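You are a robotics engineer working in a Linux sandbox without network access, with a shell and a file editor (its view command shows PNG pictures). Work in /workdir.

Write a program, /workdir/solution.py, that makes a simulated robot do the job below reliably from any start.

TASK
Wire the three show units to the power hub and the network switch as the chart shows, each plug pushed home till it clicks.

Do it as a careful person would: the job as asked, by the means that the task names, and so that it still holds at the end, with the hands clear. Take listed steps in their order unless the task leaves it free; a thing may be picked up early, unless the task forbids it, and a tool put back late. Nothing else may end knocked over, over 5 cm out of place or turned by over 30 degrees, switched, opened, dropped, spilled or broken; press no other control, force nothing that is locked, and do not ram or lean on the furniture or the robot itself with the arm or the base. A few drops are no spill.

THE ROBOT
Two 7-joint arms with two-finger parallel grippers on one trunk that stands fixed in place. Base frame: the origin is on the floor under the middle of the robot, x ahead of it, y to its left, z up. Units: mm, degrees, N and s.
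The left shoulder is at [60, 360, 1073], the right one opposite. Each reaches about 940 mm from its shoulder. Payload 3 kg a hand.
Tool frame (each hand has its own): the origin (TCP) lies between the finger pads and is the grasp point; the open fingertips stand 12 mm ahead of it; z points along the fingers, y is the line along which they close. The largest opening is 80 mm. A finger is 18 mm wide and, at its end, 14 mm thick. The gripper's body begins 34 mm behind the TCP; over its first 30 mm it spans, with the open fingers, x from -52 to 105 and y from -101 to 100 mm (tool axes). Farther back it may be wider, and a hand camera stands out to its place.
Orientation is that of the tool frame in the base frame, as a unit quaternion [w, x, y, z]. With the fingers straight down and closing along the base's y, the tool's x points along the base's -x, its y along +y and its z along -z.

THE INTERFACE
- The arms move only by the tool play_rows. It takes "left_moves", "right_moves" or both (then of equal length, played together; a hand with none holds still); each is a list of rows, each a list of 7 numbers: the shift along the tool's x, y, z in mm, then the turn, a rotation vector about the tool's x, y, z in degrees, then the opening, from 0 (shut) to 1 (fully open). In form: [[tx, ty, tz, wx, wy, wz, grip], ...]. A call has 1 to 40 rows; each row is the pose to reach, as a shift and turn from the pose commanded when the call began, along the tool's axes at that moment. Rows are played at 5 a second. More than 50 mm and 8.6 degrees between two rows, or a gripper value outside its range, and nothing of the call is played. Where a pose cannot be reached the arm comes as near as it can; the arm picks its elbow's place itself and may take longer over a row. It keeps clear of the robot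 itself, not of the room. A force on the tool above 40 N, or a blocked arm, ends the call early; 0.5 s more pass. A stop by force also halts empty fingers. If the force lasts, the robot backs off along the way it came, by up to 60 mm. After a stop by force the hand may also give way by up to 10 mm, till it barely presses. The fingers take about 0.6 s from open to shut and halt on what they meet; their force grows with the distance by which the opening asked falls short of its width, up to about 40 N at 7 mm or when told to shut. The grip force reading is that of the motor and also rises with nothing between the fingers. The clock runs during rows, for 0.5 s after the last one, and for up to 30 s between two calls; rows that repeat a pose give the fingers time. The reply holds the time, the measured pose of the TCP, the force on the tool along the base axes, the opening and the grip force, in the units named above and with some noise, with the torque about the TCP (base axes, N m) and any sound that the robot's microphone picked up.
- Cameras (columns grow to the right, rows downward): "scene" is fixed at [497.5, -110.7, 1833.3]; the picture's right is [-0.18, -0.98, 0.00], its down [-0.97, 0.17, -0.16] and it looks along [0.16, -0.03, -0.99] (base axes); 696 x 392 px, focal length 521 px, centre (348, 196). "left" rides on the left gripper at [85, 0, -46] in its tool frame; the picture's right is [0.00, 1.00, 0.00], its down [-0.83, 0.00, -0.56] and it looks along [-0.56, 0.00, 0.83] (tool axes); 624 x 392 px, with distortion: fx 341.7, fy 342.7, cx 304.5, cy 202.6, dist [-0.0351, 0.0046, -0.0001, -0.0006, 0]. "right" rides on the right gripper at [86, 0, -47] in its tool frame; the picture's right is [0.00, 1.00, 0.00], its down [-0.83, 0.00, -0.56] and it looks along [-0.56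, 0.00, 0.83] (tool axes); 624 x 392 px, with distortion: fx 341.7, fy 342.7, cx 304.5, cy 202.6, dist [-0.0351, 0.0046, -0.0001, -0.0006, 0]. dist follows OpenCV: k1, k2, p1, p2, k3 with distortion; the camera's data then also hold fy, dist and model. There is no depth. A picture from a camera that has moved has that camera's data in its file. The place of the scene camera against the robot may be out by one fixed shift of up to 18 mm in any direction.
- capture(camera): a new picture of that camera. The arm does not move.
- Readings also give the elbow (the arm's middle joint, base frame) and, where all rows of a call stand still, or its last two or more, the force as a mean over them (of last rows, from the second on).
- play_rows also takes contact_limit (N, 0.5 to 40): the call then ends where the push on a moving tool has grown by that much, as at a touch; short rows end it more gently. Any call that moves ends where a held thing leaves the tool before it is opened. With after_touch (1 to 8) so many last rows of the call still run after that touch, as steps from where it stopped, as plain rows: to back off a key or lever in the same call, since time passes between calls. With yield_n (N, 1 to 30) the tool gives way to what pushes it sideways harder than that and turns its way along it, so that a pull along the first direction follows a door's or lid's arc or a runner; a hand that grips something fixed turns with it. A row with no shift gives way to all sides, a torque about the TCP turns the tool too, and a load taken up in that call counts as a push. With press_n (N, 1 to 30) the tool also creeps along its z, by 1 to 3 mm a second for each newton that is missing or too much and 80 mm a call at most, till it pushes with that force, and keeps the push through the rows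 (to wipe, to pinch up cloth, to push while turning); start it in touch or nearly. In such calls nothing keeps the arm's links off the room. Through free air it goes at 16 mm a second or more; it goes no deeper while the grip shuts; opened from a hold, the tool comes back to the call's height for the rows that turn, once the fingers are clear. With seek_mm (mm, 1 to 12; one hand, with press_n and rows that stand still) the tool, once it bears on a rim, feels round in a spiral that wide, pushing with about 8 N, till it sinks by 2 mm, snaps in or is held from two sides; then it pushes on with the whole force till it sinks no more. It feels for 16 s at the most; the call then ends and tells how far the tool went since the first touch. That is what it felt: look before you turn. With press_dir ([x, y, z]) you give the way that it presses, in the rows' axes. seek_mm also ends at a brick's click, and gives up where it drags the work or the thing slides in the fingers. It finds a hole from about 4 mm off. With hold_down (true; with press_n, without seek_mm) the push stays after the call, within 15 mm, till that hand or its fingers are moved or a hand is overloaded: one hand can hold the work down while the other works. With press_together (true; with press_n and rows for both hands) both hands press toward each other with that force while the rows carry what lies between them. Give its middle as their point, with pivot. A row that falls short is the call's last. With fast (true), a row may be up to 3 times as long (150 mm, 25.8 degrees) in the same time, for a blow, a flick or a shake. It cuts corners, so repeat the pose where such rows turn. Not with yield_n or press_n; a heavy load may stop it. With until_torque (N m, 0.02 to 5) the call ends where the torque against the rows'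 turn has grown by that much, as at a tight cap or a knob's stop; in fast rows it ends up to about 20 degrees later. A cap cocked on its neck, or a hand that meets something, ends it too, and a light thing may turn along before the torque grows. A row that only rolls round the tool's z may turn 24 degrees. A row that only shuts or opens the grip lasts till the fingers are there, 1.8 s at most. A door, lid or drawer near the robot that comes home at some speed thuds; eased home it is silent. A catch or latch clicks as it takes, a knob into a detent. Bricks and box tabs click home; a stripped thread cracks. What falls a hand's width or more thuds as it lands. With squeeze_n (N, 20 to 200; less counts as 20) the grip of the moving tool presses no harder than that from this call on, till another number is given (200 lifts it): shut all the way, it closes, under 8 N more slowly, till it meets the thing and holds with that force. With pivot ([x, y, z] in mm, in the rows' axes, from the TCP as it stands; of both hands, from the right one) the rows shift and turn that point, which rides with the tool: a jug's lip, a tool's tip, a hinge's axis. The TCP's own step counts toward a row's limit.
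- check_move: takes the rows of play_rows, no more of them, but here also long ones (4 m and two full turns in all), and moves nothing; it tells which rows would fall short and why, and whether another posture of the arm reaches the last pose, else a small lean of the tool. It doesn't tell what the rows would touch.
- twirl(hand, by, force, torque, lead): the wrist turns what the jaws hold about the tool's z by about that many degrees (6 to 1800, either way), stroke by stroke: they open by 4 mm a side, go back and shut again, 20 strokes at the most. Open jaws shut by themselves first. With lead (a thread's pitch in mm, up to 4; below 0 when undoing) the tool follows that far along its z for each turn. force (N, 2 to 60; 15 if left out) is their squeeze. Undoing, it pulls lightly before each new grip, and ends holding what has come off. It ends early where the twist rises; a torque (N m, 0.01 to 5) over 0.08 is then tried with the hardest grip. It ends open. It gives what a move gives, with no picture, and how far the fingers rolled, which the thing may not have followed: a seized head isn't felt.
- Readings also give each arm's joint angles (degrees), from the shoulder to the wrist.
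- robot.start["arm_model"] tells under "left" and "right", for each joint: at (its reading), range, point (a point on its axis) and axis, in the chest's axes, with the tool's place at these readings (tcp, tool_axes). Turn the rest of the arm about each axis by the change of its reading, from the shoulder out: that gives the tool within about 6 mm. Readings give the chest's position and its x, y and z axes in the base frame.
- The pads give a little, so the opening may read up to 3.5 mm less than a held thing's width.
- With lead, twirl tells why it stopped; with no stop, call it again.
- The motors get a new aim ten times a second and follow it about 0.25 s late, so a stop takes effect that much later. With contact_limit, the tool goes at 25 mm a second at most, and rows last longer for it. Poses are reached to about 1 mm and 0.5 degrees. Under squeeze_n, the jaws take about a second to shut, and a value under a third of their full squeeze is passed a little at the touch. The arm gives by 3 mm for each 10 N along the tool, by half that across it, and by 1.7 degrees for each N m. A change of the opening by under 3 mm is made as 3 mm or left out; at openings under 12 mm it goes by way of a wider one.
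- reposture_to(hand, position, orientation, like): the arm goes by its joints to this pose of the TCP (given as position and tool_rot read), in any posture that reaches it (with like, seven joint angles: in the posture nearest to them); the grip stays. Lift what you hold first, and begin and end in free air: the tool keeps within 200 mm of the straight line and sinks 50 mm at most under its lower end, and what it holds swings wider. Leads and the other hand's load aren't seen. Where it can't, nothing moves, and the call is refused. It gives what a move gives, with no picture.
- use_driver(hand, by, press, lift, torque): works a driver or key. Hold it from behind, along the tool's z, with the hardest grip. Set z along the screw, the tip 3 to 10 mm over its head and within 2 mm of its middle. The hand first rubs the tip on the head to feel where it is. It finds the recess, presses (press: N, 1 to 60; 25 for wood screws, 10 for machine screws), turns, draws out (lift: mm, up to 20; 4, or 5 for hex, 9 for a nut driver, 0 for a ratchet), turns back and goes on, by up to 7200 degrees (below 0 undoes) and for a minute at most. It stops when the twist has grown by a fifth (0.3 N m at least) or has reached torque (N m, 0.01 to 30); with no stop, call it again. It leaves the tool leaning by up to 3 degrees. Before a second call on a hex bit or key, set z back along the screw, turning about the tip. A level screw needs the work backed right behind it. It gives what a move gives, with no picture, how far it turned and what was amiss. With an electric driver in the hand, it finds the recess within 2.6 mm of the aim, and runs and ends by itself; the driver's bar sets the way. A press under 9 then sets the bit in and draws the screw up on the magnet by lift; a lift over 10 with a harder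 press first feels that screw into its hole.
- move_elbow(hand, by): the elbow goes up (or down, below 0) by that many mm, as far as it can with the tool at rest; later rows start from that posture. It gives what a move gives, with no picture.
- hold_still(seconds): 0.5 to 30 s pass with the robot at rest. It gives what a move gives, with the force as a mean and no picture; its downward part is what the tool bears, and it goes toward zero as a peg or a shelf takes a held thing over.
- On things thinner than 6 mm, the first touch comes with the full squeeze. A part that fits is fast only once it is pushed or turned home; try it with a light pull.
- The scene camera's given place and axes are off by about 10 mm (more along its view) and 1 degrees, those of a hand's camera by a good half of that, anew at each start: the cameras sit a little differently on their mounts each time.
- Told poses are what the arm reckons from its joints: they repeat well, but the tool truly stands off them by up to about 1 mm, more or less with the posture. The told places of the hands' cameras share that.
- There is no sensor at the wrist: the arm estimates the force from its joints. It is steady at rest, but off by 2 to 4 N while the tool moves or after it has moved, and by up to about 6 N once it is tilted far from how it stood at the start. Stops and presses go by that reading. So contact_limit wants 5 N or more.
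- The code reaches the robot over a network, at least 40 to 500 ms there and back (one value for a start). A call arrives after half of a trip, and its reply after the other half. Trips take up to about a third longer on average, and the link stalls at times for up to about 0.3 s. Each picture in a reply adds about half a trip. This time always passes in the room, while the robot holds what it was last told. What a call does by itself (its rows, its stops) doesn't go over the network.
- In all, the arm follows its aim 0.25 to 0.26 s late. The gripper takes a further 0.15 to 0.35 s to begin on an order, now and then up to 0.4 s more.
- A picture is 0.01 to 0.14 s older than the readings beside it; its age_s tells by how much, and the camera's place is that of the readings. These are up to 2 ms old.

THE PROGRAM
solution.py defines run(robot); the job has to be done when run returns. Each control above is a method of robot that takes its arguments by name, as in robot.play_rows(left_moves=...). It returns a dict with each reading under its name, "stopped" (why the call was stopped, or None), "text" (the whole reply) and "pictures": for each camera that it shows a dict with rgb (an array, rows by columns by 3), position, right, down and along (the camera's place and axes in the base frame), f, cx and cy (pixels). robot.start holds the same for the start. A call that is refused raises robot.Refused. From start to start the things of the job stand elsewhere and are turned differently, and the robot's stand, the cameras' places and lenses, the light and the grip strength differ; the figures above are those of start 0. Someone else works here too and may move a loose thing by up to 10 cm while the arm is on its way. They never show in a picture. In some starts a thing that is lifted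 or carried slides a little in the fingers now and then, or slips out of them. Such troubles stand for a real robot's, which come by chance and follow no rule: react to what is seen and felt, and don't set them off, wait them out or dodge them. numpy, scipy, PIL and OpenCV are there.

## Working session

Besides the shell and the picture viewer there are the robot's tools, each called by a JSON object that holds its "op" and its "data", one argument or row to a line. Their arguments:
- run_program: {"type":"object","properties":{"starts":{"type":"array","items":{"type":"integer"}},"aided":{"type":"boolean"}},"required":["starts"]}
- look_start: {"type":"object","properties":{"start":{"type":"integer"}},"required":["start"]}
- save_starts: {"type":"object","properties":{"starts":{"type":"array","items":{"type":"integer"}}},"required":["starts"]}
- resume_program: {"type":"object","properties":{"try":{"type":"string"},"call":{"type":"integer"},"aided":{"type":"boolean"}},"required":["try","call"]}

Start 0 reads:
t: 0.0
left_position: [635.8, 191.3, 1015.3]
left_tool_rot: [0.0, 0.0, 1.0, 0.0]
left_wrist_force: [0.0, 0.0, 0.0]
left_ft_torque: [0.0, 0.0, 0.0]
left_finger_gap: 79.9
left_grasp_force: 0.1
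left_joint angles: [12.8, 12.0, 3.7, 111.5, -0.9, 56.6, 16.9]
left_elbow: [201.1, 322.0, 1365.0]
right_position: [449.6, -288.8, 1067.2]
right_tool_rot: [0.0, 0.0, 1.0, 0.0]
right_wrist_force: [0.0, 0.0, 0.0]
right_ft_torque: [0.0, 0.0, 0.0]
right_finger_gap: 79.9
right_grasp_force: 0.1
right_joint angles: [5.2, -26.4, 4.8, 146.0, 2.5, 60.4, 8.3]
right_elbow: [-7.0, -359.0, 1392.9]
chest position: [-0.0, 0.2, 1072.9]
chest axes: [[1.0, 0.0, 0.0], [0.0, 1.0, 0.0], [0.0, 0.0, 1.0]]
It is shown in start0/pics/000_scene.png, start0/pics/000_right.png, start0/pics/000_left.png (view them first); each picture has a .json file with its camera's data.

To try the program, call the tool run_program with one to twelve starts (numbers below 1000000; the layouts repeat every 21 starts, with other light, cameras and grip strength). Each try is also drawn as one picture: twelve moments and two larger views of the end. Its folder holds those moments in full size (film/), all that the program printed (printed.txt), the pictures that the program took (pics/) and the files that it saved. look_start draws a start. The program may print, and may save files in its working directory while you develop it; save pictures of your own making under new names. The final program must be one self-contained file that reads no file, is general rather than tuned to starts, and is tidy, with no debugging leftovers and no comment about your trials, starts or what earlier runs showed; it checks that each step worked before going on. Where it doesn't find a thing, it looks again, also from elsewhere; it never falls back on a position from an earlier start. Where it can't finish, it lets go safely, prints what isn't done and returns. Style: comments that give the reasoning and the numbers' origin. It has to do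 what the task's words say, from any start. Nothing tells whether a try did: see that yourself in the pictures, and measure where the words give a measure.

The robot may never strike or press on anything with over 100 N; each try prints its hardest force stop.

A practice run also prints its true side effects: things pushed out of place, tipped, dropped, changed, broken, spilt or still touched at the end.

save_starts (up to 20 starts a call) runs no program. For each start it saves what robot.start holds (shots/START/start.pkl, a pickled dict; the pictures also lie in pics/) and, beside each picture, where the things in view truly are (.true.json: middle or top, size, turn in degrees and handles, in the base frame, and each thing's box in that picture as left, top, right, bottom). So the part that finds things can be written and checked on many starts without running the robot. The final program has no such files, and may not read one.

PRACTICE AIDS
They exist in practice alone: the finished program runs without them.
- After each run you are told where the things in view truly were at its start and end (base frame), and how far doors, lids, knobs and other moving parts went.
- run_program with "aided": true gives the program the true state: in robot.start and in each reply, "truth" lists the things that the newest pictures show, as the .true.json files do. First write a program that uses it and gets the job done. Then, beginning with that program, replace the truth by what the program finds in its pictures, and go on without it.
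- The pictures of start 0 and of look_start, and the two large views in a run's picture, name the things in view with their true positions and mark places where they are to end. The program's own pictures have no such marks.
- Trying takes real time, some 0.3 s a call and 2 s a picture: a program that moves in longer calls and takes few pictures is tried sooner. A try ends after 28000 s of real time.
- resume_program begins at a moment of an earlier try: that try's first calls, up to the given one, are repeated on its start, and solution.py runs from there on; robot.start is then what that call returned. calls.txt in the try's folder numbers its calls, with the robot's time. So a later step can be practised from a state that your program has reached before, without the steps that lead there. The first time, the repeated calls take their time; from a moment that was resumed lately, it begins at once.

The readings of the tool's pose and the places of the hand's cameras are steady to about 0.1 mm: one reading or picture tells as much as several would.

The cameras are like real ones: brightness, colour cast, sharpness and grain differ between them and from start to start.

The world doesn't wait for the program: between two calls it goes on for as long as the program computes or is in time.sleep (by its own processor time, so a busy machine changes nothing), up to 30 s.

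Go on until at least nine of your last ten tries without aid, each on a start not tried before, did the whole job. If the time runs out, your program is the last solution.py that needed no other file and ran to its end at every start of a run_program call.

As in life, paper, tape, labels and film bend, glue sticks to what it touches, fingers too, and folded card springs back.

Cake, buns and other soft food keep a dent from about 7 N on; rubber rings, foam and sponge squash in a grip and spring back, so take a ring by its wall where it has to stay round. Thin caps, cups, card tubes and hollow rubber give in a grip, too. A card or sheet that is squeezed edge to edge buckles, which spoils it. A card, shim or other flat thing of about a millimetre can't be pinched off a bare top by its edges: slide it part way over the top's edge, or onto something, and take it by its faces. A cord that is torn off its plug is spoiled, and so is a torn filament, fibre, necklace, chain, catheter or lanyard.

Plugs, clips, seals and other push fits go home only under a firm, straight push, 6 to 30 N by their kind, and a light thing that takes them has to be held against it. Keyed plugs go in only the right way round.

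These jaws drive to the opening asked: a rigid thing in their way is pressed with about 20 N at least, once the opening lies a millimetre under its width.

```bash
cd /workdir; ls -laR . | head -50; cat start0/pics/*.json; nproc; free -g; python3 -c "import cv2, scipy, numpy; print(cv2.__version__, scipy.__version__, numpy.__version__)"; python3 --version
```

```text
.:
total 16
drwxr-xr-x  4 agent agent 4096 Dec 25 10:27 .
drwxr-xr-x 22 root  root  4096 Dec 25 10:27 ..
drwxr-xr-x  2 agent agent 4096 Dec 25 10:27 pics
drwxr-xr-x  3 agent agent 4096 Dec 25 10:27 start0

./pics:
total 8
drwxr-xr-x 2 agent agent 4096 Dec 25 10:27 .
drwxr-xr-x 4 agent agent 4096 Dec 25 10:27 ..

./start0:
total 12
drwxr-xr-x 3 agent agent 4096 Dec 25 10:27 .
drwxr-xr-x 4 agent agent 4096 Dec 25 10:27 ..
drwxr-xr-x 2 agent agent 4096 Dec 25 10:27 pics

./start0/pics:
total 1088
drwxr-xr-x 2 agent agent   4096 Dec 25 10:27 .
drwxr-xr-x 3 agent agent   4096 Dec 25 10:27 ..
-rw-r--r-- 1 agent agent    273 Jan  1  1970 000_left.json
-rw-r--r-- 1 agent agent 359031 Jan  1  1970 000_left.png
-rw-r--r-- 1 agent agent    274 Jan  1  1970 000_right.json
-rw-r--r-- 1 agent agent 331280 Jan  1  1970 000_right.png
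-rw-r--r-- 1 agent agent    198 Jan  1  1970 000_scene.json
-rw-r--r-- 1 agent agent 401359 Jan  1  1970 000_scene.png
{"position": [551.4, 190.6, 1060.3], "right": [0.0001, 1.0, 0.0003], "down": [0.8273, -0.0003, 0.5618], "along": [0.5618, 0.0002, -0.8273], "f": 341.7, "cx": 304.5, "cy": 202.6, "fy": 342.7, "dist": [-0.0351, 0.0046, -0.0001, -0.0006, 0], "model": "radial", "age_s": 0.019}{"position": [365.2, -288.8, 1114.8], "right": [0.0005, 1.0, 0.0007], "down": [0.8275, -0.0008, 0.5614], "along": [0.5614, 0.0004, -0.8275], "f": 341.7, "cx": 304.5, "cy": 202.6, "fy": 342.7, "dist": [-0.0351, 0.0046, -0.0001, -0.0006, 0], "model": "radial", "age_s": 0.028}{"position": [497.5, -110.7, 1833.3], "right": [-0.1771, -0.9842, 0.0], "down": [-0.9708, 0.1747, -0.1642], "along": [0.1616, -0.0291, -0.9864], "f": 521.0, "cx": 348.0, "cy": 196.0, "age_s": 0.059}2
               total        used        free      shared  buff/cache   available
Mem:               3           0           3           0           0           3
Swap:              0           0           0
4.12.0 1.16.1 2.3.5
Python 3.13.15
```

View /workdir/start0/pics/000_scene.png

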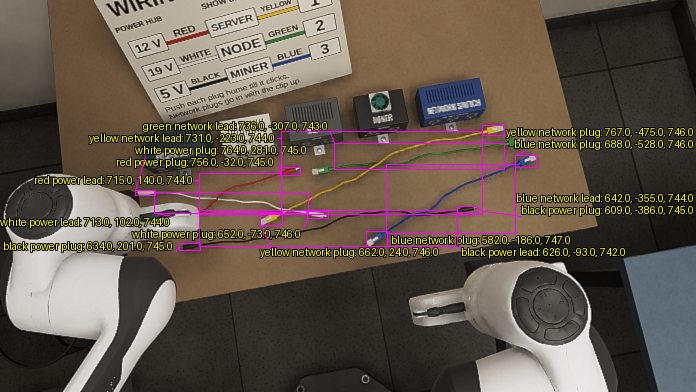

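View /workdir/start0/pics/000_right.png

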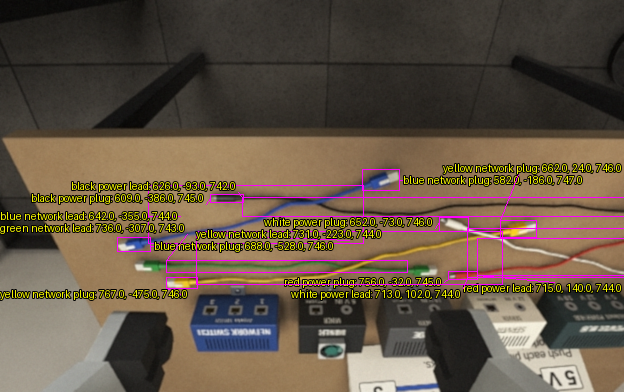

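View /workdir/start0/pics/000_left.png

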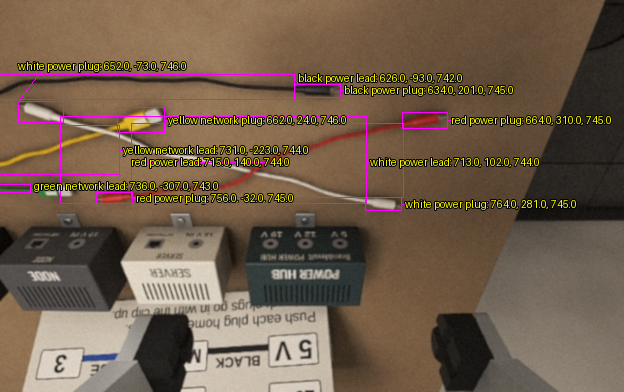

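{"op": "save_starts", "data": {
  "starts": [0,1,2,3,4,5,6,7,8,9,10,11,12,13,14,15,16,17,18,19]
}}

```text
shots/0: start.pkl, pics/000_scene.true.json, pics/000_right.true.json, pics/000_left.true.json
shots/1: start.pkl, pics/000_scene.true.json, pics/000_right.true.json, pics/000_left.true.json
shots/2: start.pkl, pics/000_scene.true.json, pics/000_right.true.json, pics/000_left.true.json
shots/3: start.pkl, pics/000_scene.true.json, pics/000_right.true.json, pics/000_left.true.json
shots/4: start.pkl, pics/000_scene.true.json, pics/000_right.true.json, pics/000_left.true.json
shots/5: start.pkl, pics/000_scene.true.json, pics/000_right.true.json, pics/000_left.true.json
shots/6: start.pkl, pics/000_scene.true.json, pics/000_right.true.json, pics/000_left.true.json
shots/7: start.pkl, pics/000_scene.true.json, pics/000_right.true.json, pics/000_left.true.json
shots/8: start.pkl, pics/000_scene.true.json, pics/000_right.true.json, pics/000_left.true.json
shots/9: start.pkl, pics/000_scene.true.json, pics/000_right.true.json, pics/000_left.true.json
shots/10: start.pkl, pics/000_scene.true.json, pics/000_right.true.json, pics/000_left.true.json
shots/11: start.pkl, pics/000_scene.true.json, pics/000_right.true.json, pics/000_left.true.json
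shots/12: start.pkl, pics/000_scene.true.json, pics/000_right.true.json, pics/000_left.true.json
shots/13: start.pkl, pics/000_scene.true.json, pics/000_right.true.json, pics/000_left.true.json
shots/14: start.pkl, pics/000_scene.true.json, pics/000_right.true.json, pics/000_left.true.json
shots/15: start.pkl, pics/000_scene.true.json, pics/000_right.true.json, pics/000_left.true.json
shots/16: start.pkl, pics/000_scene.true.json, pics/000_right.true.json, pics/000_left.true.json
shots/17: start.pkl, pics/000_scene.true.json, pics/000_right.true.json, pics/000_left.true.json
shots/18: start.pkl, pics/000_scene.true.json, pics/000_right.true.json, pics/000_left.true.json
shots/19: start.pkl, pics/000_scene.true.json, pics/000_right.true.json, pics/000_left.true.json
```

{"op": "save_starts", "data": {
  "starts": [20,21,22,23,42,43]
}}

```text
shots/20: start.pkl, pics/000_scene.true.json, pics/000_right.true.json, pics/000_left.true.json
shots/21: start.pkl, pics/000_scene.true.json, pics/000_right.true.json, pics/000_left.true.json
shots/22: start.pkl, pics/000_scene.true.json, pics/000_right.true.json, pics/000_left.true.json
shots/23: start.pkl, pics/000_scene.true.json, pics/000_right.true.json, pics/000_left.true.json
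shots/42: start.pkl, pics/000_scene.true.json, pics/000_right.true.json, pics/000_left.true.json
shots/43: start.pkl, pics/000_scene.true.json, pics/000_right.true.json, pics/000_left.true.json
```

```bash
cd /workdir; ls -la shots/0 shots/0/pics; cat shots/0/pics/000_scene.true.json; echo; python3 -c "
import pickle
d=pickle.load(open('shots/0/start.pkl','rb'))
for k,v in d.items():
    if k=='pictures':
        for c,p in v.items(): print(c,{a:(b if a!='rgb' else b.shape) for a,b in p.items()})
    else: print(k,repr(v))
"
```

```text
shots/0:
total 2252
drwxr-xr-x  3 agent agent    4096 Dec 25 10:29 .
drwxr-xr-x 28 agent agent    4096 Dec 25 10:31 ..
drwxr-xr-x  2 agent agent    4096 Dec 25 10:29 pics
-rw-r--r--  1 agent agent 2291003 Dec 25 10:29 start.pkl

shots/0/pics:
total 1084
drwxr-xr-x 2 agent agent   4096 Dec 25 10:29 .
drwxr-xr-x 3 agent agent   4096 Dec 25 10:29 ..
-rw-r--r-- 1 agent agent    273 Jan  1  1970 000_left.json
-rw-r--r-- 1 agent agent 356753 Jan  1  1970 000_left.png
-rw-r--r-- 1 agent agent   2932 Jan  1  1970 000_left.true.json
-rw-r--r-- 1 agent agent    274 Jan  1  1970 000_right.json
-rw-r--r-- 1 agent agent 324332 Jan  1  1970 000_right.png
-rw-r--r-- 1 agent agent   2999 Jan  1  1970 000_right.true.json
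-rw-r--r-- 1 agent agent    198 Jan  1  1970 000_scene.json
-rw-r--r-- 1 agent agent 387295 Jan  1  1970 000_scene.png
-rw-r--r-- 1 agent agent   3057 Jan  1  1970 000_scene.true.json
{"time_s": 0.0, "things": [{"name": "red power lead", "centre": [715.0, 140.0, 744.0], "corners": [[668.0, 291.0, 745.0], [668.0, 291.0, 745.0], [753.0, -12.0, 745.0], [753.0, -12.0, 745.0]], "top_z": 747.0, "box": [199, 173, 281, 214]}, {"name": "red power plug", "centre": [664.0, 310.0, 745.0], "size": [10.0, 10.0, 44.0], "yaw": 12.0, "tilt": 90, "foot_top_z": [739.0, 751.0]}, {"name": "red power plug", "centre": [756.0, -32.0, 745.0], "size": [10.0, 10.0, 44.0], "yaw": -173.0, "tilt": 90, "foot_top_z": [739.0, 751.0], "box": [280, 167, 300, 175]}, {"name": "blue network lead", "centre": [642.0, -355.0, 744.0], "corners": [[590.0, -206.0, 747.0], [590.0, -206.0, 747.0], [683.0, -507.0, 746.0], [683.0, -507.0, 746.0]], "top_z": 747.0, "box": [386, 164, 515, 233]}, {"name": "blue network plug", "centre": [688.0, -528.0, 746.0], "size": [14.0, 13.0, 47.0], "yaw": -168.0, "tilt": 90, "foot_top_z": [740.0, 753.0], "box": [515, 155, 536, 167]}, {"name": "blue network plug", "centre": [582.0, -186.0, 747.0], "size": [14.0, 13.0, 47.0], "yaw": 23.0, "tilt": 88, "foot_top_z": [740.0, 754.0], "box": [366, 231, 387, 246]}, {"name": "white power lead", "centre": [713.0, 102.0, 744.0], "corners": [[761.0, 261.0, 745.0], [659.0, -55.0, 748.0], [659.0, -55.0, 748.0], [761.0, 261.0, 745.0]], "top_z": 750.0, "box": [154, 192, 308, 213]}, {"name": "white power plug", "centre": [652.0, -73.0, 746.0], "size": [10.0, 10.0, 44.0], "yaw": 162.0, "tilt": 85, "foot_top_z": [738.0, 755.0], "box": [307, 211, 328, 218]}, {"name": "white power plug", "centre": [764.0, 281.0, 745.0], "size": [10.0, 10.0, 44.0], "yaw":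 -10.0, "tilt": 90, "foot_top_z": [739.0, 751.0], "box": [135, 190, 155, 195]}, {"name": "yellow network lead", "centre": [731.0, -223.0, 744.0], "corners": [[669.0, 4.0, 746.0], [669.0, 4.0, 746.0], [766.0, -454.0, 746.0], [766.0, -454.0, 746.0]], "top_z": 747.0, "box": [281, 131, 482, 214]}, {"name": "yellow network plug", "centre": [662.0, 24.0, 746.0], "size": [14.0, 13.0, 47.0], "yaw": 17.0, "tilt": 90, "foot_top_z": [740.0, 753.0], "box": [260, 212, 282, 225]}, {"name": "yellow network plug", "centre": [767.0, -475.0, 746.0], "size": [14.0, 13.0, 47.0], "yaw": -178.0, "tilt": 90, "foot_top_z": [740.0, 753.0], "box": [482, 125, 504, 135]}, {"name": "black power lead", "centre": [626.0, -93.0, 742.0], "corners": [[633.0, 182.0, 745.0], [609.0, -366.0, 745.0], [609.0, -366.0, 745.0], [633.0, 182.0, 745.0]], "top_z": 745.0, "box": [199, 210, 457, 246]}, {"name": "black power plug", "centre": [634.0, 201.0, 745.0], "size": [10.0, 10.0, 44.0], "yaw": -2.0, "tilt": 90, "foot_top_z": [740.0, 750.0], "box": [179, 243, 200, 250]}, {"name": "black power plug", "centre": [609.0, -386.0, 745.0], "size": [10.0, 10.0, 44.0], "yaw": 179.0, "tilt": 90, "foot_top_z": [740.0, 750.0], "box": [457, 206, 478, 212]}, {"name": "green network lead", "centre": [736.0, -307.0, 743.0], "corners": [[744.0, -122.0, 746.0], [732.0, -493.0, 746.0], [732.0, -493.0, 746.0], [744.0, -122.0, 746.0]], "top_z": 746.0, "box": [334, 143, 504, 169]}]}
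stopped None
text 't: 0.0\nleft_position: [635.8, 191.3, 1015.3]\nleft_tool_rot: [0.0, 0.0, 1.0, 0.0]\nleft_wrist_force: [0.0, 0.0, 0.0]\nleft_ft_torque: [0.0, 0.0, 0.0]\nleft_finger_gap: 79.9\nleft_grasp_force: 0.1\nleft_joint angles: [12.8, 12.0, 3.7, 111.5, -0.9, 56.6, 16.9]\nleft_elbow: [201.1, 322.0, 1365.0]\nright_position: [449.6, -288.8, 1067.2]\nright_tool_rot: [0.0, 0.0, 1.0, 0.0]\nright_wrist_force: [0.0, 0.0, 0.0]\nright_ft_torque: [0.0, 0.0, 0.0]\nright_finger_gap: 79.9\nright_grasp_force: 0.1\nright_joint angles: [5.2, -26.4, 4.8, 146.0, 2.5, 60.4, 8.3]\nright_elbow: [-7.0, -359.0, 1392.9]\nchest position: [-0.0, 0.2, 1072.9]\nchest axes: [[1.0, 0.0, 0.0], [0.0, 1.0, 0.0], [0.0, 0.0, 1.0]]'
t 0.0
left_position [635.8, 191.3, 1015.3]
left_tool_rot [0.0, 0.0, 1.0, 0.0]
left_wrist_force [0.0, 0.0, 0.0]
left_ft_torque [0.0, 0.0, 0.0]
left_finger_gap 79.9
left_grasp_force 0.1
left_joint angles [12.8, 12.0, 3.7, 111.5, -0.9, 56.6, 16.9]
left_elbow [201.1, 322.0, 1365.0]
right_position [449.6, -288.8, 1067.2]
right_tool_rot [0.0, 0.0, 1.0, 0.0]
right_wrist_force [0.0, 0.0, 0.0]
right_ft_torque [0.0, 0.0, 0.0]
right_finger_gap 79.9
right_grasp_force 0.1
right_joint angles [5.2, -26.4, 4.8, 146.0, 2.5, 60.4, 8.3]
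right_elbow [-7.0, -359.0, 1392.9]
chest position [-0.0, 0.2, 1072.9]
chest axes [[1.0, 0.0, 0.0], [0.0, 1.0, 0.0], [0.0, 0.0, 1.0]]
scene {'position': array([ 497.5, -110.7, 1833.3]), 'right': array([-0.1771, -0.9842,  0.    ]), 'down': array([-0.9708,  0.1747, -0.1642]), 'along': array([ 0.1616, -0.0291, -0.9864]), 'f': 521.0, 'cx': 348.0, 'cy': 196.0, 'age_s': 0.059, 'rgb': (392, 696, 3)}
right {'position': array([ 365.2, -288.8, 1114.8]), 'right': array([5.e-04, 1.e+00, 7.e-04]), 'down': array([ 8.275e-01, -8.000e-04,  5.614e-01]), 'along': array([ 5.614e-01,  4.000e-04, -8.275e-01]), 'f': 341.7, 'cx': 304.5, 'cy': 202.6, 'fy': 342.7, 'dist': array([-0.0351,  0.0046, -0.0001, -0.0006,  0.    ]), 'model': 'radial', 'age_s': 0.028, 'rgb': (392, 624, 3)}
left {'position': array([ 551.4,  190.6, 1060.3]), 'right': array([1.e-04, 1.e+00, 3.e-04]), 'down': array([ 8.273e-01, -3.000e-04,  5.618e-01]), 'along': array([ 5.618e-01,  2.000e-04, -8.273e-01]), 'f': 341.7, 'cx': 304.5, 'cy': 202.6, 'fy': 342.7, 'dist': array([-0.0351,  0.0046, -0.0001, -0.0006,  0.    ]), 'model': 'radial', 'age_s': 0.019, 'rgb': (392, 624, 3)}
arm_model {'left': {'at': [12.81, 11.99, 3.71, 111.49, -0.91, 56.56, 16.94], 'range': [[-164.0, 164.0], [-99.0, 99.0], [-164.0, 164.0], [6.0, 174.0], [-164.0, 164.0], [-33.0, 179.0], [-209.0, 119.0]], 'point': [[60.0, 360.0, 0.0], [60.0, 360.0, 0.0], [124.0, 345.4, 309.1], [201.3, 322.4, 292.0], [551.7, 217.0, 149.2], [551.7, 217.0, 149.2], [635.9, 191.3, 42.2]], 'axis': [[0.0, 0.0, -1.0], [0.2218, 0.9751, 0.0], [-0.2025, 0.0461, -0.9782], [0.283, 0.959, -0.0134], [-0.7982, 0.2433, 0.5511], [0.2915, 0.9566, -0.0001], [0.0001, 0.0001, 1.0]], 'slides': [False, False, False, False, False, False, False], 'tcp': [635.9, 191.3, -57.8], 'tool_axes': [[-1.0, 0.0, 0.0001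], [0.0, 1.0, -0.0001], [-0.0001, -0.0001, -1.0]]}, 'right': {'at': [5.24, -26.43, 4.78, 146.02, 2.45, 60.37, 8.31], 'range': [[-164.0, 164.0], [-99.0, 99.0], [-164.0, 164.0], [6.0, 174.0], [-164.0, 164.0], [-33.0, 179.0], [-209.0, 119.0]], 'point': [[60.0, -360.0, 0.0], [60.0, -360.0, 0.0], [-80.1, -372.8, 283.0], [-7.4, -359.3, 319.6], [362.7, -301.6, 201.3], [362.7, -301.6, 201.3], [449.7, -288.9, 94.3]], 'axis': [[0.0, 0.0, 1.0], [-0.0913, 0.9958, 0.0], [-0.4433, -0.0406, 0.8955], [-0.1653, 0.9855, -0.0371], [0.86, 0.1256, -0.4945], [-0.1445, 0.9895, 0.0], [-0.0001, 0.0, -1.0]], 'slides': [False, False, False, False, False, False, False], 'tcp': [449.7, -288.9, -5.7], 'tool_axes': [[-1.0, 0.0001, 0.0001], [0.0001, 1.0, 0.0], [-0.0001, 0.0, -1.0]]}}
```

```bash
cd /workdir; mkdir -p v; cat > tools_mont.py <<'E'
import sys, cv2, numpy as np
def mont(files, cols, out, scale=1.0, labels=None):
    ims=[cv2.imread(f) if isinstance(f,str) else f for f in files]
    if scale!=1: ims=[cv2.resize(i,None,fx=scale,fy=scale,interpolation=cv2.INTER_CUBIC if scale>1 else cv2.INTER_AREA) for i in ims]
    h=max(i.shape[0] for i in ims); w=max(i.shape[1] for i in ims)
    rows=(len(ims)+cols-1)//cols
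    M=np.zeros((rows*h,cols*w,3),np.uint8)
    for k,i in enumerate(ims):
        i=i.copy()
        if labels: cv2.putText(i,str(labels[k]),(3,14),0,0.5,(0,255,255),1)
        M[k//cols*h:k//cols*h+i.shape[0],k%cols*w:k%cols*w+i.shape[1]]=i
    cv2.imwrite(out,M)
E
python3 -c "
from tools_mont import *
mont([f'shots/{i}/pics/000_scene.png' for i in range(0,12)],3,'v/a.png',labels=list(range(12)))
mont([f'shots/{i}/pics/000_scene.png' for i in range(12,24)],3,'v/b.png',labels=list(range(12,24)))
"
```

```text
(no output)
```

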